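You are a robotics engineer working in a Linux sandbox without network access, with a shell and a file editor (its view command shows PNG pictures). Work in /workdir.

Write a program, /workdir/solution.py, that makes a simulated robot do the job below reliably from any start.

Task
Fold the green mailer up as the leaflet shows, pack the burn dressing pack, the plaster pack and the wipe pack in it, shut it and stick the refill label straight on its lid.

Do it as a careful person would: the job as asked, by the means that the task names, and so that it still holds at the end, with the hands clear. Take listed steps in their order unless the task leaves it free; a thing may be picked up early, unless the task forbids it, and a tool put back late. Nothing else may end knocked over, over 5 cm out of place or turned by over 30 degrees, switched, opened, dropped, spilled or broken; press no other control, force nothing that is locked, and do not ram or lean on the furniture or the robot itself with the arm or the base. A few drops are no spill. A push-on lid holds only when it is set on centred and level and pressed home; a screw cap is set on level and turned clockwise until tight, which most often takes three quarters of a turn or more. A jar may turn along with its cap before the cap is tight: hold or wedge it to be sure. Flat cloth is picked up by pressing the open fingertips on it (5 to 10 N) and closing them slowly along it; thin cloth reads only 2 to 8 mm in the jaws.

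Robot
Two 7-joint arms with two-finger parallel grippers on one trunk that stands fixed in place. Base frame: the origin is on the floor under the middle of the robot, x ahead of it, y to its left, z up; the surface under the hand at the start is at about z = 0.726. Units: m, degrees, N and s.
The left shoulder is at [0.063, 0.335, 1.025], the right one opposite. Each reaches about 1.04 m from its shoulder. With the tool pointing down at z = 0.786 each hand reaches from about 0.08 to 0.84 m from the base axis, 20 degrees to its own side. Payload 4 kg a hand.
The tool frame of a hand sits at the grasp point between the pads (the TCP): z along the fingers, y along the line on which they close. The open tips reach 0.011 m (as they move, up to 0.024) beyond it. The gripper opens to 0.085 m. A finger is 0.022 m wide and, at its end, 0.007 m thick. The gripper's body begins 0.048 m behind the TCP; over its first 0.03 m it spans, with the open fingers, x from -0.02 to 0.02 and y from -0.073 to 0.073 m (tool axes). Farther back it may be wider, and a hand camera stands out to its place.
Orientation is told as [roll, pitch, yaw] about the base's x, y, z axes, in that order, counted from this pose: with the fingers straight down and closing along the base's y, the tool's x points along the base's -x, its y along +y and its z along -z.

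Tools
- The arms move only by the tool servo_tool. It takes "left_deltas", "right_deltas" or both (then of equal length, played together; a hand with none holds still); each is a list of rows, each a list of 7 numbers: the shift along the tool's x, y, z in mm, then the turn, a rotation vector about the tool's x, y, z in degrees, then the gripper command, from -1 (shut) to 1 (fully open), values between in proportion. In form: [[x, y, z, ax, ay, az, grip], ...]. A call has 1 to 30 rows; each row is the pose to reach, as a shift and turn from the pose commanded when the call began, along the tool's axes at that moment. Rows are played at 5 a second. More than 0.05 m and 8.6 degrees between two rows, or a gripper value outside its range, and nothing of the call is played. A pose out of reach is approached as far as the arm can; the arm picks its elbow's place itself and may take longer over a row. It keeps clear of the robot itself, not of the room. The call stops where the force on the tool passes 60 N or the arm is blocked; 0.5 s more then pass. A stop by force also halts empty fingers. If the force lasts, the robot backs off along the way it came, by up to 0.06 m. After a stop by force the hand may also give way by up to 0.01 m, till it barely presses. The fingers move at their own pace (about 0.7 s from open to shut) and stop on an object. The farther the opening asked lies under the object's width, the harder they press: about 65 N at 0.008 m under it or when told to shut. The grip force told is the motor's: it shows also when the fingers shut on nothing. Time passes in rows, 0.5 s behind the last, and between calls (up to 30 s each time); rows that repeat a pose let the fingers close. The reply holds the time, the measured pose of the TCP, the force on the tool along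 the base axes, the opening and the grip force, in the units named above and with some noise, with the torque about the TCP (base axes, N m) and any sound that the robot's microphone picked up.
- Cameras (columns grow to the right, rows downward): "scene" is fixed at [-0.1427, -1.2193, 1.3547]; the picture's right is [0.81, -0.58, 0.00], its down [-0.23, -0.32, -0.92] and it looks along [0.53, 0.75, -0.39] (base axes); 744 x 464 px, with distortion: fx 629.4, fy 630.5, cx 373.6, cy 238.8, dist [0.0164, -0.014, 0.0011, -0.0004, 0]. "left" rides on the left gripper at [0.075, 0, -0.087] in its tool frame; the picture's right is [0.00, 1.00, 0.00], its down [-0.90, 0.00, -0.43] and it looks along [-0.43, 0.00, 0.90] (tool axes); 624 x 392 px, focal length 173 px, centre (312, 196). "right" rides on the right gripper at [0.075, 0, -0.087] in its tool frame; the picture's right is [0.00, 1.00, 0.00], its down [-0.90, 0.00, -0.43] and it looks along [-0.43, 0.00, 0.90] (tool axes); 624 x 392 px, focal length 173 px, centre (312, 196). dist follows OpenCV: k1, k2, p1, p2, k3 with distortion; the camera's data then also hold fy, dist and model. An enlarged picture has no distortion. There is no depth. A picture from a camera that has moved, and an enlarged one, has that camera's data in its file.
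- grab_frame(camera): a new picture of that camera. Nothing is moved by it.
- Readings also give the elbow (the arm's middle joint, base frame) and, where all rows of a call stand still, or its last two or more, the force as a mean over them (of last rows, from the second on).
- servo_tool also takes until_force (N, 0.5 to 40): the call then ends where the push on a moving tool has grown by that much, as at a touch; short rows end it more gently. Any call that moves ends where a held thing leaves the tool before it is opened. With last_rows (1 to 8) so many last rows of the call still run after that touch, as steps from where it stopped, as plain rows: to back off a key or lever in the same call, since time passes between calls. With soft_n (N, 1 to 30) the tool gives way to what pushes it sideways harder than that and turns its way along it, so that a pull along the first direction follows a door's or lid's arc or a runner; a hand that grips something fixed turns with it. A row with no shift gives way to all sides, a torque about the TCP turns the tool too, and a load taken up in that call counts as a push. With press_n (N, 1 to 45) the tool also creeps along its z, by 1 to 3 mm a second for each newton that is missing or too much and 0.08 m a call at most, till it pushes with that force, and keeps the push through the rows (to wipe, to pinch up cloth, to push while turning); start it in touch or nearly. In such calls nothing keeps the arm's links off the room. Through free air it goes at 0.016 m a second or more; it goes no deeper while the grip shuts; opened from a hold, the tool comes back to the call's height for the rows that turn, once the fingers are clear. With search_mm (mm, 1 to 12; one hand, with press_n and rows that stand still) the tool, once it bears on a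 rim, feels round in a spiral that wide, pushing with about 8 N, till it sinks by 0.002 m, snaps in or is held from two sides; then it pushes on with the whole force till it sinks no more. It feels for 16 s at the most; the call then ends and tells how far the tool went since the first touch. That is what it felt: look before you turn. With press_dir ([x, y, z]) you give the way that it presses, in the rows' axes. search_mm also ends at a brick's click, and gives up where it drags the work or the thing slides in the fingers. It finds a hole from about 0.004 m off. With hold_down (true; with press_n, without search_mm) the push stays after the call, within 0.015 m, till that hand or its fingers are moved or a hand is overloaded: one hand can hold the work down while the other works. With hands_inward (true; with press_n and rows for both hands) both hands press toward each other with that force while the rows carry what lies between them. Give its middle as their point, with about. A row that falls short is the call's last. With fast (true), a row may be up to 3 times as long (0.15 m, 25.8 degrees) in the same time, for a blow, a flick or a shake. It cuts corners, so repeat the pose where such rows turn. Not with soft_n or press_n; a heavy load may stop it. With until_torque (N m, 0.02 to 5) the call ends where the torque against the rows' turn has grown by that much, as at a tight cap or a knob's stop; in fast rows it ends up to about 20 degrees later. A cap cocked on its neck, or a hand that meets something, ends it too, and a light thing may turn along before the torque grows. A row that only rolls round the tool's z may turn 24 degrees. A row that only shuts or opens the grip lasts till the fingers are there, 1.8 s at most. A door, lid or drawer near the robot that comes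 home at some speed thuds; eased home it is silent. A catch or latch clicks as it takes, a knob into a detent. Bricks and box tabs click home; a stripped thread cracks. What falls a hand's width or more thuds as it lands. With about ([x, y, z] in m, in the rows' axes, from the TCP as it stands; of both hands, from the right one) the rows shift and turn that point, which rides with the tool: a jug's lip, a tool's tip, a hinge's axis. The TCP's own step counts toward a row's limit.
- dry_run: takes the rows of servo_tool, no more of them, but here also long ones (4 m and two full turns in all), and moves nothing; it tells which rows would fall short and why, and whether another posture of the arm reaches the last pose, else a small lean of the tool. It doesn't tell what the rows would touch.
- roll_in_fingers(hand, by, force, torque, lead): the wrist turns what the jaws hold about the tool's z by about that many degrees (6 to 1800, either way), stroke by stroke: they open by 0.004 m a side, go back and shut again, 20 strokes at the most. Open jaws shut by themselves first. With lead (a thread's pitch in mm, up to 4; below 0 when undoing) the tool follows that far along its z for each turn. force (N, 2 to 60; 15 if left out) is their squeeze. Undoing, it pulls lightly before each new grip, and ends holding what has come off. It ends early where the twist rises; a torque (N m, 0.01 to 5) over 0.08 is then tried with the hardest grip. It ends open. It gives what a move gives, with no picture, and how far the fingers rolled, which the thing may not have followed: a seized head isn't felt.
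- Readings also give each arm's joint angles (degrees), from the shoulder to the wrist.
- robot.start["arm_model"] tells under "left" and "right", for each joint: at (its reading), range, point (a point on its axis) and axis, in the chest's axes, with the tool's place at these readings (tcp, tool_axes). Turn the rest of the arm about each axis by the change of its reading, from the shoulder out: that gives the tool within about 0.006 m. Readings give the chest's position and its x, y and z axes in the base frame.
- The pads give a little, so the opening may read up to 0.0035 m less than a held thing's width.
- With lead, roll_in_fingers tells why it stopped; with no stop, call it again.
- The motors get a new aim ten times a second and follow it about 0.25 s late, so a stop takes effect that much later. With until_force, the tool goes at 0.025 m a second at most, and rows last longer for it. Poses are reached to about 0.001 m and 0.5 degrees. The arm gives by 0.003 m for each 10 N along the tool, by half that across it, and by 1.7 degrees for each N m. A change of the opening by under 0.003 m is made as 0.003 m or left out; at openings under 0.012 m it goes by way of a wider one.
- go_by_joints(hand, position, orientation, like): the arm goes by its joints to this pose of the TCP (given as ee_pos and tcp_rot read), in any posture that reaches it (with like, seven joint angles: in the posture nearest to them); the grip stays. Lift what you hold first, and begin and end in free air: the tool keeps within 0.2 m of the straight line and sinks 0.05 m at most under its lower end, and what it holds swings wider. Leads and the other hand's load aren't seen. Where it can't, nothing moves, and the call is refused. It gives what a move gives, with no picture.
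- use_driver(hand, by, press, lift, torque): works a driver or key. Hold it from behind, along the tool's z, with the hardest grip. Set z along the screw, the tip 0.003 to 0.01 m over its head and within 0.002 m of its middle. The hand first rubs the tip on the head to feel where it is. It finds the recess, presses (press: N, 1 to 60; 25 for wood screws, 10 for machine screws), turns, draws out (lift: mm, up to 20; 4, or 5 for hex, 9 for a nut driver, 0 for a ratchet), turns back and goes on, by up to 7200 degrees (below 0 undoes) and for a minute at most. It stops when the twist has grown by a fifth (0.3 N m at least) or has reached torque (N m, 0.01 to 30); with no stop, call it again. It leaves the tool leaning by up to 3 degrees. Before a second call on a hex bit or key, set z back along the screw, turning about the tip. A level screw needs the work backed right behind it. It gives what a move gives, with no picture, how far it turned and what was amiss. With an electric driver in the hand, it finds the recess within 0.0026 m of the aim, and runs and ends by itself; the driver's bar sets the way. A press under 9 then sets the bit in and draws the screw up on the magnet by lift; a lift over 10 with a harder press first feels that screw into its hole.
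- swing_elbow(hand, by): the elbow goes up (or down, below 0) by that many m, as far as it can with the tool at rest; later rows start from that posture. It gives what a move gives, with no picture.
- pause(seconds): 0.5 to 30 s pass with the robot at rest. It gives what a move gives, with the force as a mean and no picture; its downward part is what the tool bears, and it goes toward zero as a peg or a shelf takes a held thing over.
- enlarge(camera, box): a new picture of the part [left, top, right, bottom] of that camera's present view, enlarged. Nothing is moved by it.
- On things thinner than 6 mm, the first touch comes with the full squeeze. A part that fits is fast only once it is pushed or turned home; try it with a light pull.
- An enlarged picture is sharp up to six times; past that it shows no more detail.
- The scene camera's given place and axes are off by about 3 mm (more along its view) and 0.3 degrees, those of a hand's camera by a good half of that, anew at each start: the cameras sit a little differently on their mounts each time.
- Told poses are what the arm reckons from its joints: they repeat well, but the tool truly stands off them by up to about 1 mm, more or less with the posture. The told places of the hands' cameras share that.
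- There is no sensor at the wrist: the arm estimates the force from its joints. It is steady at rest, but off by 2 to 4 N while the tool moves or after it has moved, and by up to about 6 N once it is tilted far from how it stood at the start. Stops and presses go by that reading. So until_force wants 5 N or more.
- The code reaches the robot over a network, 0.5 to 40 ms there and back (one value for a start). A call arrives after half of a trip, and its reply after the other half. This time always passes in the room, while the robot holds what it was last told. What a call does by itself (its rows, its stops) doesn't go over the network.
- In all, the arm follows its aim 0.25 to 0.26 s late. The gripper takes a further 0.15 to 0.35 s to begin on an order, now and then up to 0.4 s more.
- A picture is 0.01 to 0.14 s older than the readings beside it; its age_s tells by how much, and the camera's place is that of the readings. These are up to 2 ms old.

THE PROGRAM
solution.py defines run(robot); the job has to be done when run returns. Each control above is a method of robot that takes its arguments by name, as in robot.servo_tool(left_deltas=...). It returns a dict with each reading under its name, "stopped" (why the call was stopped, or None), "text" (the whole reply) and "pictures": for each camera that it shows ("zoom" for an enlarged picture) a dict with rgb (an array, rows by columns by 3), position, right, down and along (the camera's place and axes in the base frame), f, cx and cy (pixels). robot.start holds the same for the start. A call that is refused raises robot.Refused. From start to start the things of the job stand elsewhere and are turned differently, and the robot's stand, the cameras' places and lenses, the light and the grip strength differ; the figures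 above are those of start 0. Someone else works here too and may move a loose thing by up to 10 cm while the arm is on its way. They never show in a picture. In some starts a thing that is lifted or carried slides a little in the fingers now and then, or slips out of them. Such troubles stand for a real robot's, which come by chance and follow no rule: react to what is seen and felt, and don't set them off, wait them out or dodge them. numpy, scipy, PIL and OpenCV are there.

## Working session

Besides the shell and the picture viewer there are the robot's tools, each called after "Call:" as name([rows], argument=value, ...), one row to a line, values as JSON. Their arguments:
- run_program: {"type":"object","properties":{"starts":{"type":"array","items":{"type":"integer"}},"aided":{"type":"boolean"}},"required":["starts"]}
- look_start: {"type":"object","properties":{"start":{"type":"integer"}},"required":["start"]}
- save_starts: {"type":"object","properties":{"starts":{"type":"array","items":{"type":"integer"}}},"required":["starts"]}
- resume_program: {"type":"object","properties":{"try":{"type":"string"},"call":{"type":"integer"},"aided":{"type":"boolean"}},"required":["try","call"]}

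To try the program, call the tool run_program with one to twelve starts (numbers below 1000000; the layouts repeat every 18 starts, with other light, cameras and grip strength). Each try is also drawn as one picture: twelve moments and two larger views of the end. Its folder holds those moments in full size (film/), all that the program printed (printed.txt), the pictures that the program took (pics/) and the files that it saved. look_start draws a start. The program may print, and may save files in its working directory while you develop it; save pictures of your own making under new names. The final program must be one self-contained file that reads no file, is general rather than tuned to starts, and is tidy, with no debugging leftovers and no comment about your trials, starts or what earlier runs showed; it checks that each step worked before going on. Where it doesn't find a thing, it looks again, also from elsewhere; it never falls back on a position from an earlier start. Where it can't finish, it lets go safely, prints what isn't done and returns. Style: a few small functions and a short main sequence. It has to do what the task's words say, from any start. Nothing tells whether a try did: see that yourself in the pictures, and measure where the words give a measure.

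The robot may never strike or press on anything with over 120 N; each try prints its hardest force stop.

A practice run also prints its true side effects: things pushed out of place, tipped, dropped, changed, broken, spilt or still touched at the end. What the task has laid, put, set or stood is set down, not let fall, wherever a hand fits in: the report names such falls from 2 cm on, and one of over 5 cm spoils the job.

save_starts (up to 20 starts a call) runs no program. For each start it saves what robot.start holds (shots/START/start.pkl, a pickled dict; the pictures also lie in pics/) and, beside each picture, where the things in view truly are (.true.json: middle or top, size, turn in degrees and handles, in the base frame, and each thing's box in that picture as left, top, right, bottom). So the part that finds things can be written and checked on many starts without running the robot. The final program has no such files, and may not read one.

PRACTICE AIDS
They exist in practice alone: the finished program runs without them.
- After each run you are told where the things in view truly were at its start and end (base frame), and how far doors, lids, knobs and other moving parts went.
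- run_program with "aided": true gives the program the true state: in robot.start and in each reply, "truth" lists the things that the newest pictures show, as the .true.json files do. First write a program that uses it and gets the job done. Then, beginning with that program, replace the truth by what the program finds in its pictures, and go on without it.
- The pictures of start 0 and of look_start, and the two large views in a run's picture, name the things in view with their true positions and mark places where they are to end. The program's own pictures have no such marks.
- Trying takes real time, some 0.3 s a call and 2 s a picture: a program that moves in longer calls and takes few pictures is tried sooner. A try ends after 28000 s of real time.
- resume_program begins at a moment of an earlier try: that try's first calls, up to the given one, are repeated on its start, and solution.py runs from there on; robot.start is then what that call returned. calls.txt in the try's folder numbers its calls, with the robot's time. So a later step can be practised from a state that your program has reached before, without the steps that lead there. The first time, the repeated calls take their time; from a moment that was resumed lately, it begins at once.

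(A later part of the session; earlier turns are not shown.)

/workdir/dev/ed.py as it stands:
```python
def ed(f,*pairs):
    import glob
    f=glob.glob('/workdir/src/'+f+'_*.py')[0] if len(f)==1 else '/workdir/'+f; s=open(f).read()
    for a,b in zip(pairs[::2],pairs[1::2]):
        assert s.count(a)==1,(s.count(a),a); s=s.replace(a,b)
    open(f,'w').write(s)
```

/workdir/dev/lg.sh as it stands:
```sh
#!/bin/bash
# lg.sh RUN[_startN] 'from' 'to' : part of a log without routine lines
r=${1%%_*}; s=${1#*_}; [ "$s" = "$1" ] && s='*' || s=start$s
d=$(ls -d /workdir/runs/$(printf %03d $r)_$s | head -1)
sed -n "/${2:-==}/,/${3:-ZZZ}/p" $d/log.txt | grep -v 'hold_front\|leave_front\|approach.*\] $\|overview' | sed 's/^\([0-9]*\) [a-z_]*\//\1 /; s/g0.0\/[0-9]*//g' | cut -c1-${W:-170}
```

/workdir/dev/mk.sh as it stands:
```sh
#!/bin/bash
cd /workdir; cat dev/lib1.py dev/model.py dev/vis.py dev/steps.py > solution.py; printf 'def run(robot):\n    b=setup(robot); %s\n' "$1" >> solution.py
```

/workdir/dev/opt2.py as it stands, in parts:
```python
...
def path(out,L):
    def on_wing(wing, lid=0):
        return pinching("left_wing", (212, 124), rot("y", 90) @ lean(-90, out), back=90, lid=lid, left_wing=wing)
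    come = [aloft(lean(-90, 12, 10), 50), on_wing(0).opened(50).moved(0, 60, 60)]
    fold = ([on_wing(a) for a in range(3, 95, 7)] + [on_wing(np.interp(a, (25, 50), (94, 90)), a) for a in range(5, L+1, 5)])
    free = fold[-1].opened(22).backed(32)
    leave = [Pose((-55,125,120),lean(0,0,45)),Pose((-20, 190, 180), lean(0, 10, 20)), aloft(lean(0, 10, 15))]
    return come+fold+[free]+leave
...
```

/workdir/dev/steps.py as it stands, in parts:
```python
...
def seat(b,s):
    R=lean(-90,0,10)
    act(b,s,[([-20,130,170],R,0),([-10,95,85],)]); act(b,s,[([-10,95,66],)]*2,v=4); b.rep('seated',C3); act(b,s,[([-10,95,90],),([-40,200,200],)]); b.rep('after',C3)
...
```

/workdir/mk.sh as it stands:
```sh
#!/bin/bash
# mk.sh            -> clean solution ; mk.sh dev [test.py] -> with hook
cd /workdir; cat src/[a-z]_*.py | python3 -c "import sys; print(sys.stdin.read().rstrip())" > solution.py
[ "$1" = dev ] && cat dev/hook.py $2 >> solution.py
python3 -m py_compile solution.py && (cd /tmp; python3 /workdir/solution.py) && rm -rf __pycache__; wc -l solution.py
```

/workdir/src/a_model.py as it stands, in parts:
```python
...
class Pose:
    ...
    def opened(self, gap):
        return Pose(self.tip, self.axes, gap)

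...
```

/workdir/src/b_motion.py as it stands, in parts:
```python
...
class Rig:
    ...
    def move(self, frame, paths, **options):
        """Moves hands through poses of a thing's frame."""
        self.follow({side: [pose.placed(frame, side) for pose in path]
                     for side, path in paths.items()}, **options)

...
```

```bash
cd /workdir && cat src/b_motion.py
```

```text
# ---------------------------------------------------------------- moving

class Arm:
    """One arm's kinematics, for many postures at a time."""

    def __init__(self, start, side):
        model, chest = start["arm_model"][HANDS[side]], vec(*start["chest position"])
        self.side = side
        self.zero, self.limits = vec(*model["at"]), vec(*model["range"])
        self.points, self.axes = (chest + model["point"]) * 1000, vec(*model["axis"])
        self.tcp, self.tool = (chest + model["tcp"]) * 1000, vec(*model["tool_axes"]).T

    def follow(self, postures, pose, rounds=2):
        """Takes postures to a pose by the least turn of the joints, as the servo does."""
        for _ in range(rounds):
            turn, shift, points, axes = np.tile(np.eye(3), (len(postures), 1, 1)), 0, [], []
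            for point, axis, angle in zip(self.points, self.axes, (postures - self.zero).T):
                points.append(turn @ point + shift)
                axes.append(turn @ axis)
                turn = turn @ Rotation.from_rotvec(np.outer(angle, axis), degrees=True).as_matrix()
                shift = points[-1] - turn @ point
            tcp, points, axes = turn @ self.tcp + shift, np.stack(points, 1), np.stack(axes, 1)
            effect = np.concatenate([np.cross(axes, tcp[:, None] - points) / 1000, axes], 2)
            twist = Rotation.from_matrix(pose.axes @ (turn @ self.tool).swapaxes(1, 2))
            miss = np.hstack([(pose.tcp() - tcp) / 1000, twist.as_rotvec()])
            gram = effect.swapaxes(1, 2) @ effect + 1e-4 * np.eye(6)
            step = np.degrees(effect @ np.linalg.solve(gram, miss[..., None]))[..., 0]
            postures = postures + step / np.maximum(1, abs(step).max(1, keepdims=True) / 25)
        return postures, points[:, 3], np.linalg.norm(miss, axis=1) * 1000

    def postures(self, pose):
        """Postures that reach a pose, with the elbow swung about and the wrist bent either way."""
        upper, fore, hand = np.linalg.norm(np.diff([*self.points[1:6:2], self.tcp], axis=0), axis=1)
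        reach = (pose.tcp() - hand * pose.axes[:, 2] - self.points[1]) * (1, self.side, 1)
        span = np.linalg.norm(reach)
        bend = np.degrees(np.arccos(np.clip((span**2 - upper**2 - fore**2) / 2 / upper / fore, -1, 1)))
        slope = azimuth((reach[2], np.hypot(*reach[:2]))) - azimuth((upper, 0) + fore * heading(bend))
        swings = Rotation.from_rotvec(np.outer(range(-81, 82, 3), reach / span), degrees=True)
        shoulders = swings * Rotation.from_euler("ZY", (azimuth(reach), slope), degrees=True)
        wrists = (shoulders * Rotation.from_euler("y", bend, degrees=True)).inv()
        wrists = wrists * Rotation.from_matrix(pose.mirrored(self.side).axes @ rot("z", 180))
        found = np.c_[shoulders.as_euler("ZYZ", degrees=True) * (-1, 1, 1), [bend] * len(swings),
                      wrists.as_euler("ZYZ", degrees=True)]
        return wrap(np.r_[found, found * (1, 1, 1, 1, 1, -1, 1) + (0, 0, 0, 0, 180, 0, 180)])

    def rehearse(self, path, now, elbow_room):
        """The posture to begin a path in that keeps farthest from all limits, and its margin."""
        first = postures = self.follow(self.postures(path[0]), path[0])[0]
        margins = 30
        for row in fill_in({0: [path[0], *path]}, 20, 6)[0]:
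            postures, elbow, miss = self.follow(postures, row)
            spare = np.minimum(postures - self.limits[:, 0], self.limits[:, 1] - postures)
            margins = np.minimum(margins, [
                spare.min(1), 6 + abs(postures[:, 5]), elbow_room(elbow) / 4, postures[:, 3] - 12,
                np.where(miss < 30, 99, -99)])
        margin = -5 * np.log(np.exp(-margins / 5).sum(0))
        best = np.argmax(margin - 0.02 * np.linalg.norm(first - now, axis=1))
        return first[best], margin[best]


def fill_in(paths, step, turn=8):
    """Cuts paths of equal length into rows that are short enough, in step with each other."""
    rows = {side: [] for side in paths}
    for legs in zip(*(zip(path, path[1:]) for path in paths.values())):
        count = int(np.ceil(max(
            max(np.linalg.norm(b.tip - a.tip) / step, 1,
                np.degrees(Rotation.from_matrix(a.axes.T @ b.axes).magnitude()) / turn)
            for a, b in legs) - 1e-6))
        for side, (a, b) in zip(paths, legs):
            rows[side] += [a.toward(b, (k + 1) / count) for k in range(count)]
    return rows


class Rig:
    """The robot, with the poses last asked of its hands and what they hold."""

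    def __init__(self, robot):
        self.robot, self.reply = robot, robot.start
        self.arms = {side: Arm(robot.start, side) for side in HANDS}
        self.aim = {side: self.measured(side, self.gap(side)) for side in HANDS}
        self.holding, self.tints, self.clicks, self.retries = {}, {}, 0, 0
        self.table_z, self.width = 726, {LEFT: 500, RIGHT: 750}

    def call(self, control, **arguments):
        try:
            self.reply = {**self.reply, **getattr(self.robot, control)(**arguments)}
        except self.robot.Refused as refusal:
            raise Refusal(f"{control} was refused: {refusal}") from None
        self.clicks += self.reply["text"].count("click")
        return self.reply

    def reading(self, side, name):
        return np.array(self.reply[f"{HANDS[side]}_{name}"], float)

    def gap(self, side):
        return float(self.reading(side, "finger_gap")) * 1000

    def holds(self, side):
        return self.gap(side) > self.holding[side] and self.reading(side, "grasp_force") > 0.7

    def measured(self, side, gap):
        axes = rot("xyz", self.reading(side, "tcp_rot")) @ DOWN
        return Pose(self.reading(side, "ee_pos") * 1000, axes, gap).backed(-overreach(gap))

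    def wait(self, seconds):
        self.call("pause", seconds=seconds)

    def play(self, rows, **options):
        """One servo call. Gives the number of rows that are dealt with."""
        def delta(aim, pose):
            turn = Rotation.from_matrix(aim.axes.T @ pose.axes).as_rotvec(degrees=True)
            shift = (pose.tcp() - aim.tcp()) @ aim.axes
            return vec(*shift, *turn, np.clip(pose.gap / 42.5 - 1, -1, 1)).round(4).tolist()

        for side, poses in rows.items():
            options[HANDS[side] + "_deltas"] = [delta(self.aim[side], pose) for pose in poses]
        reply = self.call("servo_tool", **options)
        stopped, short = reply["stopped"], "out of reach" in reply["text"]
        for side, poses in rows.items():
            astray = stopped or short or "press_n" in options
            self.aim[side] = self.measured(side, poses[-1].gap) if astray else poses[-1]
        check(all(map(self.holds, self.holding)), "the hold slipped")
        if stopped and "left the tool" in reply["text"]:
            return max(int(re.search(r"stopped in row (\d+)", reply["text"])[1]) - 2, 0)
        check(not stopped, f"a move stopped: {stopped}")
        for side, poses in rows.items():
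            check(not short or np.linalg.norm(self.aim[side].tip - poses[-1].tip) < 10,
                  "a pose is out of reach")
        return len(poses)

    def follow(self, paths, step=35, turn=8, **options):
        """Moves hands through poses of the base frame; paths maps a side to its poses."""
        count = max(map(len, paths.values()))
        paths = {side: path + path[-1:] * (count - len(path)) for side, path in paths.items()}
        while all(paths.values()):
            rows = fill_in({side: [self.aim[side], *paths[side]] for side in paths}, step, turn)
            done = self.play({side: rows[side][:30] for side in rows}, **options)
            paths = {side: rows[side][done:] for side in rows}

    def move(self, frame, paths, **options):
        """Moves hands through poses of a thing's frame."""
        self.follow({side: [pose.placed(frame, side) for pose in path]
                     for side, path in paths.items()}, **options)

    def jaws(self, side, gap):
        """Sets the opening in one step, with the TCP at rest."""
        aim = self.aim[side]
        self.play({side: [aim.backed(overreach(aim.gap) - overreach(gap)).opened(gap)] * 3})

    def feel(self, side, depth):
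        """Lowers shut fingers till they touch, and gives the height of what they touched."""
        try:
            self.follow({side: [self.aim[side].moved(0, 0, -depth)]}, step=2, until_force=7)
        except Trouble:
            touch = self.aim[side]
            return touch.tip[2] - tip_extent(touch.axes, vec(0, 0, 1))
        raise Trouble("the fingers touched nothing")

    def prepare(self, frame, side, path):
        self.approach(side, [pose.placed(frame, side) for pose in path], frame["y"])

    def rehearse(self, side, path, work_y):
        def elbow_room(elbow):
            return np.min([self.width[side] - side * elbow[:, 1] - 50,
                           side * (elbow[:, 1] - 0.6 * work_y) - 30,
                           elbow[:, 2] - self.table_z - 120], 0)

        return self.arms[side].rehearse(path, self.reading(side, "joint angles"), elbow_room)

    def approach(self, side, path, work_y=0):
        """Goes to where a path begins; where there is no straight way, by a stop on its own side."""
        try:
            self.swing(side, path, work_y)
        except Refusal:
            self.swing(side, [Pose((480, 330 * side, self.table_z + 400), lean(0, 0, 15))], work_y)
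            self.swing(side, path, work_y)

    def swing(self, side, path, work_y):
        """Goes to the first pose of a path, in a posture from which the rest can be followed."""
        first, (posture, _) = path[0].opened(self.aim[side].gap), self.rehearse(side, path, work_y)
        self.call("go_by_joints", hand=HANDS[side], position=(first.tcp() / 1000).tolist(),
                  orientation=Rotation.from_matrix(first.axes @ DOWN).as_euler(
                      "xyz", degrees=True).tolist(), like=posture.tolist())
        self.aim[side] = self.measured(side, first.gap) if self.reply["stopped"] else first
        check(not self.reply["stopped"], "the arm was stopped on its way")

    def pinch(self, frame, grips, gap, distance, aside=(0, 0, 0)):
        """Comes onto card along the fingers and shuts the jaws; grips maps a side to a pose."""
        wide = {side: pose.opened(gap).moved(*aside) for side, pose in grips.items()}
        self.move(frame, {side: [wide[side].backed(distance)] for side in grips})
        self.move(frame, {side: [wide[side]] for side in grips}, until_force=10)
        self.move(frame, {side: [wide[side].toward(pose, 0.5)] + [pose] * 4
                          for side, pose in grips.items()})
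        for side in grips:
            check(1.5 < self.gap(side) < 5, "the jaws missed the card")
        self.holding.update(dict.fromkeys(grips, 1.5))

    def release(self, sides, gap, distance):
        """Opens the jaws and backs off along the fingers."""
        for side in sides:
            self.holding.pop(side, None)
        self.follow({side: [self.aim[side].opened(gap)] * 4 for side in sides})
        self.follow({side: [self.aim[side].backed(distance)] for side in sides}, step=15)

    def let_go(self):
        """Sets down whatever is held and lifts both hands clear of the work."""
        held, self.holding = [side for side in self.holding if self.holds(side)], {}
        for side in held:
            with contextlib.suppress(Trouble):
                self.feel(side, self.aim[side].tip[2] - self.table_z)
        for side in HANDS:
            if self.aim[side].tip[2] < self.table_z + 280:
                with contextlib.suppress(Trouble):
                    self.release([side], min(self.gap(side) + 20, 85) * (self.gap(side) > 0.2), 60)
                with contextlib.suppress(Trouble):
                    rise = self.table_z + 310 - self.aim[side].tip[2]
                    self.follow({side: [self.aim[side].moved(0, 0, rise)]}, step=20)
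```

```bash
cd /workdir && cat src/f_packs.py; W=260 dev/lg.sh 80_86 'pack the plaster' "fold the lid" | grep -v 'centre_box\|swing' | cut -c1-260 | head -70
```

```text
# ---------------------------------------------------------------- packing

PACKS = (("warm", 96, 52), ("warm", 88, 50), ("blue", 82, 54))
PACK_HEIGHT, TRAY_FLOOR = 16, 4


def see_pack(rig, box, number, allowed):
    """A pack's frame, with u along it, so that the wrist leans neither outward nor to the box, or None."""
    colour, length, width = PACKS[number]
    band = find_printed(rig, RIGHT, colour, length, width / 2, box["z"] + TRAY_FLOOR + PACK_HEIGHT,
                        allowed & ~near(box, 75, 110))
    if band:
        x, y, _ = to_world(band, (-width / 4, 0, 0))
        outward = azimuth((x - 63, y + 335)) + 25 * (box["y"] - y < 300)
        return {**band, "x": x, "y": y, "z": box["z"] + TRAY_FLOOR,
                "yaw": outward + wrap(band["yaw"] + 90 - outward, 180)}


def find_pack(rig, bench, box, number):
    """Of two packs in warm colours, the redder is the burn dressing."""
    alike = sum(other[0] == PACKS[number][0] for other in PACKS[number:])
    for y, x in np.roll([(-400, 520), (-280, 600), (-520, 480), (-150, 450)], -rig.retries, 0):
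        overview(rig, RIGHT, y, x)
        allowed, found = (abs(bench.depth(GRID) - 240) < 240) & (GRID[..., 1] < box["y"] + 100), []
        while len(found) < alike and (pack := see_pack(rig, box, number, allowed)):
            found.append(pack)
            allowed &= ~near(pack, 60, 36)
        if len(found) == alike:
            return max(found, key=lambda pack: pack["hue"])
    return None


def grip_lightly(rig, side, width):
    """Shuts the jaws a little farther each time, till they just hold a light carton."""
    for gap in np.arange(width - 0.2, width - 4, -0.4):
        rig.jaws(side, gap + 7)
        rig.jaws(side, gap)
        if rig.reading(side, "grasp_force") > 2.2:
            rig.holding[side] = gap - 5
            return gap
    raise Trouble("the jaws missed the pack")


def stack(rig, box, pack, number):
    """The right hand takes a pack and stacks it in the middle of the box."""
    def at(u, v, h, gap=74):
        return Pose((u, v, h + 11 + abs(stretch) / 3), lean(0, stretch, 22), gap)

    floor, aside = CARD + PACK_HEIGHT * number, to_frame(pack, vec(63, -335, 0))[1]
    stretch = np.interp(aside, (-730, -680, 680, 730), (6, 0, 0, -6))
    bring = [(-45, 190, 84), (-45, 0, 84), (1, 0, 80)]
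    for _ in range(3):
        path = ([at(0, 0, h).placed(pack, RIGHT) for h in (130, 0, 84)]
                + [at(*spot).placed(box, RIGHT) for spot in (*bring, (1, 0, floor))])
        rig.approach(RIGHT, path)
        rig.move(pack, {RIGHT: [at(-20 - 12 * rig.retries, 0, 80)]})
        before, pack = pack, see_pack(rig, box, number, near(pack, 70, 45))
        check(pack, "the pack is no longer there")
        if apart(pack, before) < 12:
            break
    rig.move(pack, {RIGHT: [at(0, 0, 25)]})
    rig.move(pack, {RIGHT: [at(0, 0, 0)]}, until_force=8)
    gap = grip_lightly(rig, RIGHT, PACKS[number][2])
    rig.move(pack, {RIGHT: [at(0, 0, 84, gap)]}, step=15)
    rig.move(box, {RIGHT: [at(*bring[0], gap)]}, step=25)
    look(rig, box)
    rig.move(box, {RIGHT: [at(*spot, gap) for spot in bring]}, step=25)
    rig.move(box, {RIGHT: [at(1, 0, floor + 6, gap)]}, until_force=8)
    rig.move(box, {RIGHT: [at(1, 0, floor - 2, gap)]}, step=4)
    rig.holding.clear()
    rig.jaws(RIGHT, gap + 14)
    rig.move(box, {RIGHT: [at(1, 0, 90, gap + 14)]}, step=20)


def put_in(rig, bench, box, number):
    """Packs a pack that lies outside the box, and looks whether it is inside."""
    colour, length, width = PACKS[number]
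    above, beside = (Pose(tip, lean(0, 0, 22), 66) for tip in ((-30, 0, 140), (-45, 230, 210)))
    centre_box(rig, bench, box)
    if pack := find_pack(rig, bench, box, number):
        stack(rig, box, pack, number)
    rig.move(box, {RIGHT: [above.moved(0, 15 * rig.retries, 0)]})
    inside = find_printed(rig, RIGHT, colour, length, width / 2,
                          box["z"] + CARD + PACK_HEIGHT * (number + 1), near(box, 65, 95))
    rig.move(box, {RIGHT: [beside]})
    check(inside, "the pack is not in the box")

== pack the plaster pack after call 303
310 stack:1071 t666 R[-12,-296,93]F[1,1,-1]g70.4/0 box[627,32,0,0] 
314 stack:1076 t668 R[-14,-272,39]F[0,0,0]g74.0/0 box[627,32,0,0] 
315 stack:1077 t669 R[-13,-272,14]F[1,0,1]g74.0/0 box[627,32,0,0] 
316 jaws:345 t671 R[-14,-271,10]F[1,0,1]g57.2/0 box[627,32,0,0] 
317 jaws:345 t672 R[-14,-270,9]F[1,0,1]g50.0/0 box[627,32,0,0]  plaster[614,-241,737,-82,0]
318 jaws:345 t674 R[-14,-271,10]F[1,0,1]g57.2/0 box[627,32,0,0] 
319 jaws:345 t675 R[-14,-270,9]F[1,0,1]g50.0/0 box[627,32,0,0] 
320 jaws:345 t676 R[-14,-271,10]F[1,0,1]g56.0/0 box[627,32,0,0] 
321 jaws:345 t678 R[-14,-270,9]F[1,0,1]g50.0/3 box[627,32,0,0] 
322 stack:1079 t680 R[-13,-272,99]F[0,0,0]g50.0/3 box[627,32,0,0]  plaster[614,-243,827,-82,0]
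323 stack:1080 t683 R[-44,-191,95]F[2,-1,0]g50.0/4 box[627,32,0,0]  plaster[581,-159,823,180,0]
  LOOK err [2.0, -1.2, -0.1, -0.2]  1s
328 stack:1082 t687 R[2,-1,90]F[0,1,-1]g50.0/3 box[627,32,0,0]  plaster[628,31,818,180,0]
329 stack:1083 t690 R[3,-1,35]F[0,0,0]g50.0/3 box[627,32,0,0]  plaster[628,31,764,180,0]
330 stack:1084 t691 R[3,-2,28]F[0,0,0]g50.0/3 box[627,32,0,0]  plaster[628,30,756,180,0]
331 jaws:345 t692 R[2,-2,30]F[0,0,0]g63.5/0 box[627,32,0,0]  plaster[628,30,752,180,0]
332 stack:1087 t694 R[2,-2,100]F[0,0,-1]g63.5/0 box[627,32,0,0] 
333 put_in:1097 t695 R[-28,-1,139]F[0,0,0]g66.8/0 box[627,32,0,0] 
337 put_in:1100 t698 R[-44,-232,209]F[1,-1,0]g66.4/0 box[627,32,0,0] 
== pack the wipe pack after call 337
344 stack:1071 t710 R[153,-267,97]F[0,1,1]g74.0/0 box[627,32,0,0] 
348 stack:1076 t711 R[152,-243,42]F[0,0,0]g74.0/0 box[627,32,0,0]  wipe[724,-235,737,-77,0]
349 stack:1077 t713 R[152,-243,20]F[1,2,6]g74.0/1 box[627,32,0,0]  wipe[713,-240,737,-77,0]
350 jaws:345 t714 R[153,-242,19]F[1,0,9]g61.2/1 box[627,32,0,0]  wipe[719,-238,748,-77,27]
351 jaws:345 t716 R[152,-241,11]F[0,0,1]g54.4/0 box[627,32,0,0]  wipe[704,-244,737,-72,0]
352 jaws:345 t718 R[152,-242,12]F[1,-1,1]g60.5/0 box[627,32,0,0] 
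353 jaws:345 t719 R[152,-241,11]F[0,0,1]g53.3/0 box[627,32,0,0] 
354 jaws:345 t720 R[152,-242,12]F[1,0,1]g60.5/0 box[627,32,0,0] 
355 jaws:345 t722 R[152,-241,11]F[0,0,0]g53.3/0 box[627,32,0,0] 
356 jaws:345 t723 R[152,-242,12]F[0,0,1]g59.2/0 box[627,32,0,0] 
357 jaws:345 t725 R[152,-241,11]F[0,-1,1]g52.4/0 box[627,32,0,0] 
358 jaws:345 t726 R[152,-242,12]F[1,0,1]g59.2/0 box[627,32,0,0] 
359 jaws:345 t728 R[152,-241,11]F[1,0,1]g52.4/0 box[627,32,0,0] 
360 jaws:345 t729 R[152,-242,12]F[1,0,1]g59.2/0 box[627,32,0,0] 
361 jaws:345 t731 R[152,-241,11]F[0,-1,1]g52.4/0 box[627,32,0,0] 
362 jaws:345 t732 R[152,-242,12]F[1,0,0]g58.3/0 box[627,32,0,0] 
363 jaws:345 t734 R[152,-241,10]F[1,-1,1]g51.1/0 box[627,32,0,0] 
364 jaws:345 t735 R[152,-242,12]F[1,0,1]g58.3/0 box[627,32,0,0] 
365 jaws:345 t737 R[152,-241,10]F[1,0,0]g51.1/0 box[627,32,0,0] 
366 jaws:345 t738 R[152,-242,12]F[1,0,1]g58.3/0 box[627,32,0,0] 
367 jaws:345 t740 R[152,-241,10]F[1,0,0]g50.4/0 box[627,32,0,0] 
368 jaws:345 t741 R[152,-241,12]F[0,0,1]g57.2/0 box[627,32,0,0] 
369 jaws:345 t743 R[152,-241,10]F[0,-1,1]g50.4/0 box[627,32,0,0] 
!! Trying to pack the wipe pack: the jaws missed the pack.
370 release:399 t744 R[153,-241,11]F[1,0,3]g70.4/1 box[627,32,0,0]  wipe[696,-246,737,-72,0] tray[685,-228,732,-80,0]
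371 release:400 t745 R[152,-264,66]F[0,0,0]g70.4/0 box[627,32,0,0] 
372 let_go:414 t748 R[150,-264,178]F[0,0,0]g70.4/0 q[-4,76,-60,6,36,99,96] box[627,32,0,0]  >> right hand out of reach, approached as far as the arm can: row 7 (row 7: joint 4 at its end (1 is at the shoulder); short by 0.019 m and 0.0 degrees)
  LOOK err [2.7, -1.5, -0.1, -0.0]  2s
== pack the wipe pack after call 380
387 stack:1071 t774 R[79,-310,94]F[1,1,-1]g74.9/0 box[627,32,0,0] 
391 stack:1076 t775 R[70,-277,39]F[0,1,1]g74.9/0 box[627,32,0,0] 
392 stack:1077 t777 R[70,-278,14]F[0,1,1]g74.9/0 box[627,32,0,0] 
393 jaws:345 t778 R[69,-276,11]F[0,1,1]g60.8/0 box[627,32,0,0] 
394 jaws:345 t780 R[69,-276,9]F[0,1,1]g54.0/1 box[627,32,0,0]  wipe[697,-245,737,-72,0]
395 jaws:345 t781 R[70,-276,11]F[0,1,1]g60.8/0 box[627,32,0,0] 
396 jaws:345 t783 R[69,-276,9]F[0,1,1]g54.0/0 box[627,32,0,0] 
397 jaws:345 t784 R[70,-276,10]F[0,1,1]g59.9/0 box[627,32,0,0] 
398 jaws:345 t786 R[69,-276,9]F[0,1,1]g54.0/4 box[627,32,0,0] 
399 stack:1079 t787 R[70,-277,98]F[0,0,-1]g54.0/4 box[627,32,0,0]  wipe[697,-247,826,-72,0]
400 stack:1080 t791 R[-43,-191,95]F[0,2,0]g54.0/4 box[627,32,0,0]  wipe[583,-159,823,180,0]
  LOOK err [2.5, -1.1, -0.1, -0.0]  2s
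405 stack:1082 t795 R[3,-2,90]F[0,0,0]g54.0/4 box[627,32,0,0]  wipe[629,30,818,180,0]
406 stack:1083 t797 R[4,-1,51]F[1,0,-1]g54.0/4 box[627,32,0,0]  wipe[630,31,779,180,0]
407 stack:1084 t798 R[4,-1,43]F[1,0,0]g54.0/4 box[627,32,0,0]  wipe[630,31,771,180,0]
408 jaws:345 t800 R[3,-1,46]F[2,0,1]g67.7/0 box[627,32,0,0]  wipe[630,31,768,180,0]
409 stack:1087 t801 R[4,-2,100]F[0,0,0]g67.7/0 box[627,32,0,0] 
410 put_in:1097 t802 R[-28,-16,140]F[1,-1,-1]g67.7/0 box[627,32,0,0] 
414 put_in:1100 t804 R[-43,-231,210]F[0,0,1]g67.7/0 box[627,32,0,0] 
== fold the lid's wings after call 414
```

```bash
cd /workdir && python3 - <<'E'
import sys; sys.path.insert(0,'dev')
from ed import ed
ed('e', """        (100, 13, 0, 36), (103, 13, -7, 36), *[(103, 15, -7, 12)] * 10, *[(99.5, 17, 0, 8.5)] * 5)]
""", """        (100, 13, 0, 36), (103, 13, -7, 36), *[(103, 15, -7, 12)] * 10)]
""", """    for _ in range(3):
        rig.move(box, {side: squeeze}, step=7, turn=4)
        rig.move(box, {side: seat}, step=3)
        if rig.clicks:
            break
    rig.move(box, {side: [pose.opened(24) for pose in seat]}, step=3)
""", """    for gap in (8.5, 9.2, 8.5, 9.6):
        rig.move(box, {side: squeeze + [seat[0].opened(gap)] * 5}, step=7, turn=4)
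        rig.move(box, {side: [pose.opened(gap) for pose in seat]}, step=3)
        if rig.clicks:
            break
    rig.move(box, {side: [pose.opened(24) for pose in seat * 2]}, step=3)
""")
E
cat dev/res.py | cut -c1-200; python3 dev/res.py 80_79 'roll the right'; wc dev/x1.py; tail -n 12 dev/x1.py | cut -c1-200
```

```text
"""res.py RUN 'step name part' -> writes dev/x1.py that resumes at that step; prints the call number"""
import sys,pickle,glob
d=sorted(glob.glob(f'/workdir/runs/{int(sys.argv[1]):03d}_*'))[int(sys.argv[3]) if len(sys.argv)>3 else 0]; f=open(d+'/state.pkl','rb')
while 1:
    s=pickle.load(f)
    if sys.argv[2] in s[0]: break
pickle.dump(s,open('/workdir/dev/state.pkl','wb'))
import base64,zlib
open('/workdir/dev/x1.py','w').write(f'''
import base64, zlib
_S = pickle.loads(zlib.decompress(base64.b64decode({base64.b64encode(zlib.compress(pickle.dumps(s)))!r})))
def survey(rig):
    spy.n = _S[1]; bench = Bench.__new__(Bench); bench.__dict__.update(_S[2]); rig.table_z = _S[4]; rig.width[LEFT] = bench.left_end
    return bench, dict(_S[3])
STEPS = STEPS[[x[0] for x in STEPS].index(_S[0]):]
''')
print(d.split('/')[-1],s[0],'call',s[1])
     7     31 196230 dev/x1.py

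import base64, zlib
_S = pickle.loads(zlib.decompress(base64.b64decode(b'eJzsnXVcVVnb/kFRUbG7wRY7UFDQ28JAUElBkY5zOJ1ggoUoJlgodmAHNgYqNhYyKthgY4DYxe887n2d9fx8xs84ynxmfMf5413vPMPZZ68Fe691x/W9wo3mVDQ0+PxP0+jqIp8wU1VwgKnIxzd
def survey(rig):
    spy.n = _S[1]; bench = Bench.__new__(Bench); bench.__dict__.update(_S[2]); rig.table_z = _S[4]; rig.width[LEFT] = bench.left_end
    return bench, dict(_S[3])
STEPS = STEPS[[x[0] for x in STEPS].index(_S[0]):]Traceback (most recent call last):
  File "/workdir/dev/res.py", line 3, in <module>
    d=sorted(glob.glob(f'/workdir/runs/{int(sys.argv[1]):03d}_*'))[int(sys.argv[3]) if len(sys.argv)>3 else 0]; f=open(d+'/state.pkl','rb')
      ~~~~~~~~~~~~~~~~~~~~~~~~~~~~~~~~~~~~~~~~~~~~~~~~~~~~~~~~~~~~^^^^^^^^^^^^^^^^^^^^^^^^^^^^^^^^^^^^^^^^^^^^
IndexError: list index out of range
```

```bash
cd /workdir && python3 dev/res.py 80 'roll the right' 6; echo 'STEPS = STEPS[:4]' >> dev/x1.py; ./mk.sh dev dev/x1.py
```

```text
080_start79 roll the right wall in call 108
1460 solution.py
```

Call:
resume_program(try="080_start79", call=108, aided=true)

```text
start 79: the program ran to its end; ended at 512 s after 91 calls; force stops 0; side effects: none; picture: runs/081_start79/film.png
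truly, at the start (base frame, m): green mailer middle [0.558, 0.082, 0.723], turned -71.0 degrees; burn dressing pack middle [0.772, -0.388, 0.734], turned 172.0 degrees; green mailer inside top [0.562, 0.083, 0.725], turned -71.0 degrees; plaster pack middle [0.783, -0.306, 0.734], turned 170.0 degrees; wipe pack middle [0.761, -0.473, 0.734], turned 174.0 degrees; refill label middle [0.602, 0.397, 0.797], turned -109.0 degrees; green mailer left front ear middle [0.429, 0.168, 0.723], turned to -0.0 degrees (shut 90.0, open 0.0); green mailer left outer wall middle [0.516, 0.208, 0.723], turned to 0.0 degrees (shut 90.0, open 0.0); green mailer front wall middle [0.468, 0.051, 0.723], turned to 0.0 degrees (shut 90.0, open 0.0); green mailer left wall top middle [0.504, 0.244, 0.723], turned to 0.0 degrees (shut 90.0, open 0.0); green mailer left inner wall middle [0.492, 0.279, 0.723], turned to 0.0 degrees (shut 90.0, open 0.0); green mailer left back ear middle [0.609, 0.228, 0.723], turned to 0.0 degrees (shut 90.0, open 0.0); green mailer back wall middle [0.649, 0.113, 0.723], turned to -0.0 degrees (shut 90.0, open 0.0); green mailer right front ear middle [0.508, -0.064, 0.723], turned to -0.0 degrees (shut 90.0, open 0.0); green mailer right inner wall middle [0.625, -0.115, 0.723], turned to 0.0 degrees (shut 90.0, open 0.0); green mailer right outer wall middle [0.601, -0.044, 0.723], turned to 0.0 degrees (shut 90.0, open 0.0)
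truly, at the end (base frame, m): green mailer middle [0.603, -0.034, 0.723], turned -89.0 degrees; burn dressing pack middle [0.772, -0.388, 0.734], turned 172.0 degrees; green mailer inside top [0.607, -0.034, 0.725], turned -89.0 degrees; plaster pack middle [0.783, -0.306, 0.734], turned 170.0 degrees; wipe pack middle [0.761, -0.473, 0.734], turned 174.0 degrees; refill label middle [0.602, 0.397, 0.797], turned -109.0 degrees; green mailer left lid wing middle [0.664, 0.08, 0.853], turned to 1.2 degrees (shut 90.0, open 0.0); green mailer right lid wing middle [0.67, -0.145, 0.853], turned to 0.0 degrees (shut 90.0, open 0.0); green mailer tuck flap middle [0.67, -0.032, 0.943], turned to -0.0 degrees (shut 90.0, open 0.0); green mailer left wall top middle [0.601, 0.061, 0.792], turned to 90.6 degrees (shut 90.0, open 0.0); green mailer right wall top middle [0.605, -0.129, 0.792], turned to 88.7 degrees (shut 90.0, open 0.0); green mailer lid middle [0.667, -0.032, 0.852], turned to -1.0 degrees (shut 90.0, open 0.0); green mailer left outer wall middle [0.601, 0.065, 0.758], turned to 89.6 degrees (shut 90.0, open 0.0); green mailer left front ear middle [0.568, 0.061, 0.756], turned to 89.6 degrees (shut 90.0, open 0.0); green mailer right outer wall middle [0.605, -0.132, 0.758], turned to 89.6 degrees (shut 90.0, open 0.0); green mailer left inner wall middle [0.601, 0.058, 0.758], turned to 88.8 degrees (shut 90.0, open 0.0)
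truly, parts that move: green mailer left front ear turns from 90 (shut) to 0 (open) degrees: -0 at the start, -13.5 to 171.6 on the way, 89.6 at the end; green mailer left outer wall turns from 90 (shut) to 0 (open) degrees: 0 at the start, -0.8 to 90.4 on the way, 89.6 at the end; green mailer front wall turns from 90 (shut) to 0 (open) degrees: 0 at the start, 0 to 141.4 on the way, 90.1 at the end; green mailer left wall top turns from 90 (shut) to 0 (open) degrees: 0 at the start, 0 to 98.7 on the way, 90.6 at the end; green mailer left inner wall turns from 90 (shut) to 0 (open) degrees: 0 at the start, 0 to 103 on the way, 88.8 at the end; green mailer left back ear turns from 90 (shut) to 0 (open) degrees: 0 at the start, -14.8 to 122.6 on the way, 89.5 at the end; green mailer back wall turns from 90 (shut) to 0 (open) degrees: -0 at the start, -0.1 to 148.6 on the way, 89.3 at the end; green mailer right front ear turns from 90 (shut) to 0 (open) degrees: -0 at the start, -13.5 to 172 on the way, 89.6 at the end
```

```bash
cd /workdir && grep 'roll_side:98' runs/081_start79/log.txt | cut -c1-170
```

```text
119 f/roll_side:980 t307 R[-14,-230,67]F[0,1,2]g30.0/0 box[608,1,0,0] B=84
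120 f/roll_side:981 t314 R[-13,-96,52]F[-2,-1,4]g36.4/22 box[608,1,0,0] rfe=95 riw=44 row=86 rwt=78 >> stopped in row 30 (right hand): the held thing left the tool; the c
121 f/roll_side:981 t321 R[-12,-85,24]F[1,2,4]g33.5/0 box[607,1,0,0] rbe=90 rfe=94 riw=63 row=90 rwt=91
122 f/roll_side:983 t326 R[3,-96,16]F[1,1,0]g9.2/6 box[608,0,-1,0] low=1 rfe=90 riw=110 rwt=70
123 f/roll_side:984 t330 R[4,-95,15]F[1,1,2]g9.6/6 box[607,-1,-1,1] B=88 riw=100 rwt=81 >> heard: click, click
124 f/roll_side:987 t337 R[1,-95,9]F[-4,-2,22]g24.1/0 box[608,1,0,0] riw=90 rwt=89
125 f/roll_side:987 t340 R[1,-97,16]F[0,1,1]g24.1/0 box[607,1,0,0] 
126 f/roll_side:988 t344 R[-23,-232,310]F[2,-2,2]g0.0/77 box[608,1,0,0] 
185 f/roll_side:980 t470 L[-11,229,67]F[-2,-1,2]g30.0/0 box[603,-34,1,0] 
186 f/roll_side:981 t477 L[-11,97,55]F[-2,2,11]g34.5/16 box[604,-36,1,0] lbe=93 liw=11 low=84 lwt=93
187 f/roll_side:981 t483 L[-9,84,26]F[1,-1,5]g33.5/0 box[603,-35,1,0] lbe=92 lfe=92 liw=52 low=90 lwt=99
188 f/roll_side:983 t488 L[2,95,15]F[2,0,-3]g9.2/10 box[604,-34,1,0] lbe=90 lfe=90 liw=103 lwt=77
189 f/roll_side:984 t493 L[3,95,15]F[1,0,-4]g9.2/10 box[603,-33,1,1] liw=100 lwt=80 >> heard: click, click
190 f/roll_side:987 t500 L[3,93,9]F[-3,1,20]g24.1/0 box[603,-34,1,0] liw=89 lwt=90
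191 f/roll_side:987 t503 L[3,96,16]F[1,0,-2]g23.7/0 box[603,-34,1,0] lwt=91
192 f/roll_side:988 t507 L[-19,230,310]F[2,0,-1]g0.0/77 box[603,-34,1,0] B=89
```

```bash
cd /workdir; cat src/a_model.py src/c_vision.py
```

```text
"""Folds the green mailer, packs the three packs in it, shuts it and labels its lid.

Lengths are in mm and angles in degrees. A thing's frame is a dict with x, y, z and yaw; that
of the mailer also holds the angle of each crease. Its origin is on the table under the middle
of the base panel, with u toward the lid, v to the left and h up. Hand poses are written in such
a frame for the left hand; the right hand takes their mirror image.
"""
import contextlib
import functools
import itertools
import re

import cv2
import numpy as np
from scipy import ndimage, optimize
from scipy.spatial.transform import Rotation

LEFT, RIGHT = 1, -1
HANDS = {LEFT: "left", RIGHT: "right"}
DOWN = np.diag([-1.0, 1.0, -1.0])


class Trouble(Exception):
    """A step did not go as it should."""


class Refusal(Trouble):
    """The robot refused a call."""


def check(good, complaint):
    if not good:
        raise Trouble(complaint)


# ---------------------------------------------------------------- geometry

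def vec(*values):
    return np.array(values, float)


def rot(axis, angle):
    return Rotation.from_euler(axis, angle, degrees=True).as_matrix()


def heading(angle):
    return vec(np.cos(np.radians(angle)), np.sin(np.radians(angle)))


def azimuth(direction):
    return np.degrees(np.arctan2(direction[1], direction[0]))


def wrap(angle, period=360):
    return (angle + period / 2) % period - period / 2


def through(*stops):
    """Values that lead through these stops in even steps."""
    return [row for leg in zip(stops, stops[1:]) for row in np.linspace(*leg, 8, False)] + [stops[-1]]


def level(points, z):
    """Puts points of the plane at a height."""
    points = np.asarray(points, float)
    return np.concatenate([points, np.full(points.shape[:-1] + (1,), z)], -1)


def origin(frame):
    return vec(frame["x"], frame["y"], frame["z"])


def to_world(frame, points):
    return np.asarray(points) @ rot("z", frame["yaw"]).T + origin(frame)


def to_frame(frame, points):
    return (points - origin(frame)) @ rot("z", frame["yaw"])


def shifted(frame, *point):
    return dict(zip("xyz", to_world(frame, point)), yaw=frame["yaw"])


def apart(frame, other):
    return np.hypot(frame["x"] - other["x"], frame["y"] - other["y"])


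def lean(camera, out=0, near=0):
    """Tool axes: fingers down, camera at an azimuth, wrist leant outward and toward the robot."""
    return rot("y", -near) @ rot("x", -out) @ rot("z", camera + 180) @ DOWN


def overreach(gap):
    """How far the fingertips stand beyond the TCP at an opening."""
    return np.sqrt(57.5 ** 2 - (gap / 2 - 5.7) ** 2) - 33


class Pose:
    """The point between the ends of the fingers, the tool's axes and the opening."""

    def __init__(self, tip, axes, gap=0):
        self.tip, self.axes, self.gap = vec(*tip), axes, gap

    def tcp(self):
        return self.tip - self.axes[:, 2] * overreach(self.gap)

    def moved(self, *shift):
        return Pose(self.tip + shift, self.axes, self.gap)

    def backed(self, distance):
        return self.moved(*(-distance * self.axes[:, 2]))

    def opened(self, gap):
        return Pose(self.tip, self.axes, gap)

    def turned(self, turn, pivot=(0, 0, 0)):
        return Pose(turn @ (self.tip - pivot) + pivot, turn @ self.axes, self.gap)

    def mirrored(self, side=RIGHT):
        flip = np.diag([1.0, side, 1.0])
        return Pose(flip @ self.tip, flip @ self.axes @ flip, self.gap)

    def placed(self, frame, side):
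        return self.mirrored(side).turned(rot("z", frame["yaw"])).moved(*origin(frame))

    def toward(self, other, part):
        turn = Rotation.from_matrix(self.axes.T @ other.axes).as_rotvec()
        return Pose(self.tip + part * (other.tip - self.tip),
                    self.axes @ Rotation.from_rotvec(part * turn).as_matrix(),
                    self.gap + part * (other.gap - self.gap))


# ---------------------------------------------------------------- the mailer's panels

def mailer_panels():
    """For each panel: its parent, a point on its crease, the way across that, its outline."""
    def whole(half):
        return half + [(u, -v) for u, v in half[::-1]]

    panels = {
        "base": (None, None, None, whole([(-62, 98.4), (61.5, 98.4)])),
        "front": ("base", (-62, 0), (-1, 0),
                  whole([(-62, 95), (-130, 95), (-130, 11), (-122, 8), (-119, 0.1)])),
        "back": ("base", (61.5, 0), (1, 0), whole([(61.5, 95), (130.3, 95)])),
        "lid": ("back", (130.3, 0), (1, 0), whole([(130.3, 87.3), (250, 87.3)])),
        "tuck": ("lid", (250, 0), (1, 0),
                 whole([(250, 82), (292, 82), (302, 79), (309.5, 71.5), (312.5, 61)]))}
    ear = [(64.5, 95), (63.5, 110), (63.5, 148), (67, 151.5), (111.5, 151.5), (125.5, 127),
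           (127.5, 95)]
    wing = [(132.5, 87), (134.5, 101), (142, 114), (159, 131), (182, 146), (221, 146), (241, 87)]
    for side, hand in HANDS.items():
        for name, parent, outline in (
                ("front_ear", "front", [(-u, v) for u, v in ear]),
                ("back_ear", "back", ear),
                ("outer", "base", [(-61.5, 98.4), (-61.5, 167.3), (61.5, 167.3), (61.5, 98.4)]),
                ("top", hand + "_outer", [(-57, 167.3), (-57, 174.3), (57, 174.3), (57, 167.3)]),
                ("inner", hand + "_top", [(-57, 174.3), (-54.5, 239.5), (54.5, 239.5), (57, 174.3)]),
                ("wing", "lid", wing)):
            panels[f"{hand}_{name}"] = (parent, (0, side * outline[0][1]), (0, side),
                                        [(u, side * v) for u, v in outline])
    return panels


PANELS = mailer_panels()
CARD = 3.0


def panel_frames(creases):
    """The turn and the shift that take each panel's mid-plane from flat to folded."""
    frames = {"base": (np.eye(3), vec(0, 0, CARD / 2))}
    for name, (parent, point, way, _) in PANELS.items():
        if parent:
            fold = cv2.Rodrigues(vec(way[1], -way[0], 0) * np.radians(creases.get(name, 0)))[0]
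            turn, shift = frames[parent]
            point = vec(*point, 0)
            frames[name] = (turn @ fold, shift + turn @ (point - fold @ point))
    return frames


def tip_extent(axes, direction):
    """How far the ends of the shut fingers reach from their middle in a direction."""
    return abs(direction @ axes) @ (11, 4, 0)


def pushing(panel, spot, axes, **creases):
    """The pose in which shut fingers touch a spot on a panel's outer face."""
    turn, shift = panel_frames(creases)[panel]
    return Pose(turn @ vec(*spot, -CARD / 2 - tip_extent(axes, turn[:, 2])) + shift, axes)


def pinching(panel, spot, flat_axes, **creases):
    """The pose of a hand that pinched a spot of the flat blank and went along with the panel."""
    turn, shift = panel_frames(creases)[panel]
    return Pose((*spot, 0), flat_axes).turned(turn).moved(*shift)



# ---------------------------------------------------------------- seeing

CELL = 4.0
GRID = np.stack(np.meshgrid(np.arange(240, 1040, CELL), np.arange(-900, 900, CELL),
                            indexing="ij"), -1)


def cells(points):
    index = ((points[..., :2] - GRID[0, 0]) / CELL).round().astype(int)
    return tuple(np.moveaxis(index.clip(0, np.subtract(GRID.shape[:2], 1)), -1, 0))


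def patch(us, vs, count=12):
    """Points spread over a rectangle."""
    return level(np.stack(np.meshgrid(np.linspace(*us, count), np.linspace(*vs, count)), -1), 0)


def rectangle(us, vs):
    return patch(us, vs, 2).reshape(4, 3)[[0, 1, 3, 2]]


class View:
    """A hand camera's picture. Its colours are log ratios, counted from those of the table."""

    def __init__(self, picture, find_tint):
        self.eye, self.focal = vec(*picture["position"]) * 1000, picture["f"]
        self.axes = vec(picture["right"], picture["down"], picture["along"])
        self.centre = vec(picture["cx"], picture["cy"]) - 0.5
        r, g, b = cv2.split(np.log(cv2.GaussianBlur(picture["rgb"].astype("f4"), (0, 0), 0.7) + 3))
        self.colours = np.dstack([r - g, b - g, (r + g + b) / 3])
        self.colours -= find_tint(self)
        red, blue, light = cv2.split(self.colours)
        green = np.clip(8 * np.minimum(-red - 0.2, 0.1 - blue - 0.35 * red), -1, 1)
        green[(light < -1.2) & (green < 0.5) | (light < -2.4)] = 0
        self.scores = {"green": green, "pale": -green,
                       "warm": np.where(light > -1.7, np.tanh(8 * (red - 0.08)), -1),
                       "blue": np.where(light > -1.7, np.tanh(7 * (blue - red.clip(-0.18) - 0.36)), -1)}

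    def table_tint(self, table_z):
        seen = self.sample(self.colours, patch((460, 840), (-700, 500), 80) + (0, 0, table_z))
        seen = seen[(seen[..., 0] > -0.2) & (seen[..., 2] > 4)]
        check(len(seen), "the table is not in view")
        tint = np.median(seen, 0)
        for _ in range(5):
            off = np.linalg.norm((seen - tint)[:, :2], axis=1)
            tint = np.median(seen[off <= np.median(off)], 0)
        return tint

    def tint_against(self, other, table_z):
        """The tint that gives this picture the colours of another from the same place."""
        spots = level(GRID, table_z)
        off = self.sample(self.colours, spots) - other.sample(other.colours, spots)
        off = off[(other.sample(other.scores["pale"], spots) > 0.5) & np.isfinite(off).all(-1)]
        check(len(off), "the table is not in view")
        return np.median(off, 0)

    def project(self, points):
        seen = (points - self.eye) @ self.axes.T
        return self.centre + self.focal * seen[..., :2] / np.maximum(seen[..., 2:], 10)

    def sample(self, image, points):
        return cv2.remap(image, self.project(points).astype("f4"), None, cv2.INTER_LINEAR,
                         borderValue=(np.nan,) * 3)

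    def cover(self, colour, outlines):
        """How much of a colour the near faces of some cards take in, less the other colours."""
        mask = np.zeros(self.colours.shape[:2], "u1")
        for outline in outlines:
            normal = np.linalg.svd(outline - outline[0])[2][2]
            face = outline + normal * np.sign((self.eye - outline[0]) @ normal) * CARD / 2
            cv2.fillPoly(mask, [(self.project(face) * 16).round().astype("i4")], 255, cv2.LINE_AA, 4)
        return float((mask * self.scores[colour]).sum(dtype=float))


def snapshot(rig, side, around=None):
    """A hand camera's view, enlarged on some points if they are given."""
    def own_tint(view):
        if side not in rig.tints:
            rig.tints[side] = view.table_tint(rig.table_z)
        return rig.tints[side]

    view = View(rig.call("grab_frame", camera=HANDS[side])["pictures"][HANDS[side]], own_tint)
    if around is None:
        return view
    spots, size = view.project(around).reshape(-1, 2), vec(*view.colours.shape[1::-1])
    corners = np.r_[(spots.min(0) - 12).clip(0, size - 60), (spots.max(0) + 12).clip(60, size)]
    reply = rig.call("enlarge", camera=HANDS[side], box=corners.astype(int).tolist())
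    return View(reply["pictures"]["zoom"], lambda zoom: zoom.tint_against(view, rig.table_z))


def overview(rig, side, y, x=520):
    """Takes a hand high over the table, with its camera looking down."""
    rig.approach(side, [Pose((x, y, rig.table_z + 350), lean(0, 0, 15))])
    rig.jaws(side, 0)


def stand_back(rig, y, x=520):
    for side in sorted(HANDS, key=lambda side: side * (rig.aim[side].tip[1] - y)):
        overview(rig, side, y + 220 * side, x)


def mailer_outlines(box):
    frames = panel_frames(box)
    return [to_world(box, level(panel[3], 0) @ frames[name][0].T + frames[name][1])
            for name, panel in PANELS.items()]


def search(views, colour, shape, z, allowed=True):
    """Tries a flat shape all over the table in every turn; gives its best frame and mean score."""
    plan = np.max([np.nan_to_num(view.sample(view.scores[colour], level(GRID, z)), nan=-0.5)
                   for view in views], 0)
    plan, found = np.where(allowed, plan, -1), []
    for yaw in range(-180, 180, 6):
        stamp = np.zeros((161, 161), "f4")
        for outline in shape(dict(x=0, y=0, z=0, yaw=yaw)):
            cv2.fillPoly(stamp, [(outline[:, 1::-1] / CELL + 80).round().astype("i4")], 1)
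        match = cv2.filter2D(plan + 1, -1, stamp / stamp.sum(), borderType=cv2.BORDER_CONSTANT) - 1
        found.append((match.max(), *GRID.reshape(-1, 2)[match.argmax()], yaw))
    score, x, y, yaw = max(found)
    return dict(x=x, y=y, z=z, yaw=yaw), score


def fit(views, colour, shape, frame, polish=600, **steps):
    """Changes a frame's values, by ever smaller steps, till its shape covers a colour best."""
    def changed(counts):
        return {**frame, **{name: frame[name] + n * steps[name] for name, n in zip(steps, counts)}}

    def misfit(counts):
        trial = changed(counts)
        outlines, likely = shape(trial), all(-10 <= trial.get(name, 0) <= 115 for name in PANELS)
        doubt = 2000 * sum(abs(trial[name] - frame[name]) for name in steps if name in PANELS)
        return doubt - sum(view.cover(colour, outlines) for view in views) if likely else 1e12

    steps = {"x": 6, "y": 6, "yaw": 3, **steps}
    counts, ways = np.zeros(len(steps)), np.eye(len(steps))
    best = misfit(counts)
    for scale in (1, 0.5, 0.25):
        before = None
        while best != before:
            before = best
            for way in np.r_[ways, -ways] * scale:
                if (value := misfit(counts + way)) < best:
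                    counts, best = counts + way, value
    found = optimize.minimize(misfit, counts, method="Nelder-Mead", options=dict(
        initial_simplex=np.r_[[counts], counts + ways / 2], xatol=0.02, fatol=np.inf, maxfev=polish))
    return changed(found.x)


def look(rig, box, **creases):
    """Measures the mailer's place and its loose creases, given the angles that they should have."""
    def cover(frame):
        return sum(view.cover("green", mailer_outlines(frame)) for view in views)

    def matches(guess):
        match = functools.partial(fit, views, "green", mailer_outlines)
        around = [{**guess, **shifted(guess, *spot), "yaw": guess["yaw"] + turn}
                  for turn in (-25, 0, 25) for spot in patch((-105, 105), (-105, 105), 7).reshape(-1, 3)]
        for rough in match(max(around, key=cover), 30), match(guess, 30, x=0, y=0, yaw=0, **loose):
            yield match(rough, **loose)

    unchanged = {crease: box.get(crease, 0) for crease in creases}
    box.update(creases)
    loose = {crease: 20 for crease in PANELS if crease in box and crease not in box["fixed"]}
    for _ in range(4):
        guesses = {**box, **creases}, {**box, **unchanged}
        outlines = [outline for guess in guesses for outline in mailer_outlines(guess)]
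        views = [snapshot(rig, side, np.vstack(outlines)) for side in HANDS]
        hoped, other = (max(matches(guess), key=cover) for guess in guesses)
        box.update(other if cover(other) > 1.02 * cover(hoped) else hoped)
        if apart(box, guesses[0]) < 20:
            return
    raise Trouble("the mailer is not to be seen")


def find_printed(rig, side, colour, length, width, z, allowed):
    """Finds a thing by its coloured band. The frame is the band's, with the small print at -u."""
    def band(frame):
        return [to_world(frame, rectangle((-width / 2, width / 2), (-length / 2, length / 2)))]

    def colours(frame, us):
        spots = to_world(frame, patch(us, (-0.42 * length, 0.42 * length), 60))
        return np.nan_to_num(view.sample(view.colours, spots)).T

    def small_print(frame):
        light = colours(frame, (-width / 2 - 21, -width / 2 - 3))[2]
        return np.minimum(abs(np.diff(light, 2)), 0.15).mean()

    frame, score = search([snapshot(rig, side)], colour, band, z, allowed)
    if score < 0.1:
        return None
    view = snapshot(rig, side, to_world(frame, rectangle((-45, 45), (-60, 60))))
    frame = fit([view], colour, band, frame)
    red, blue, _ = colours(frame, (-width / 3, width / 3)).mean((1, 2))
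    frame["hue"] = azimuth((red + 0.05, blue - 0.13))
    return max(frame, {**frame, "yaw": wrap(frame["yaw"] + 180)}, key=small_print)


def near(frame, us, vs):
    """The cells of the table that lie within these distances of a frame's origin."""
    return (abs(to_frame(frame, level(GRID, 0))[..., :2]) < (us, vs)).all(-1)
```

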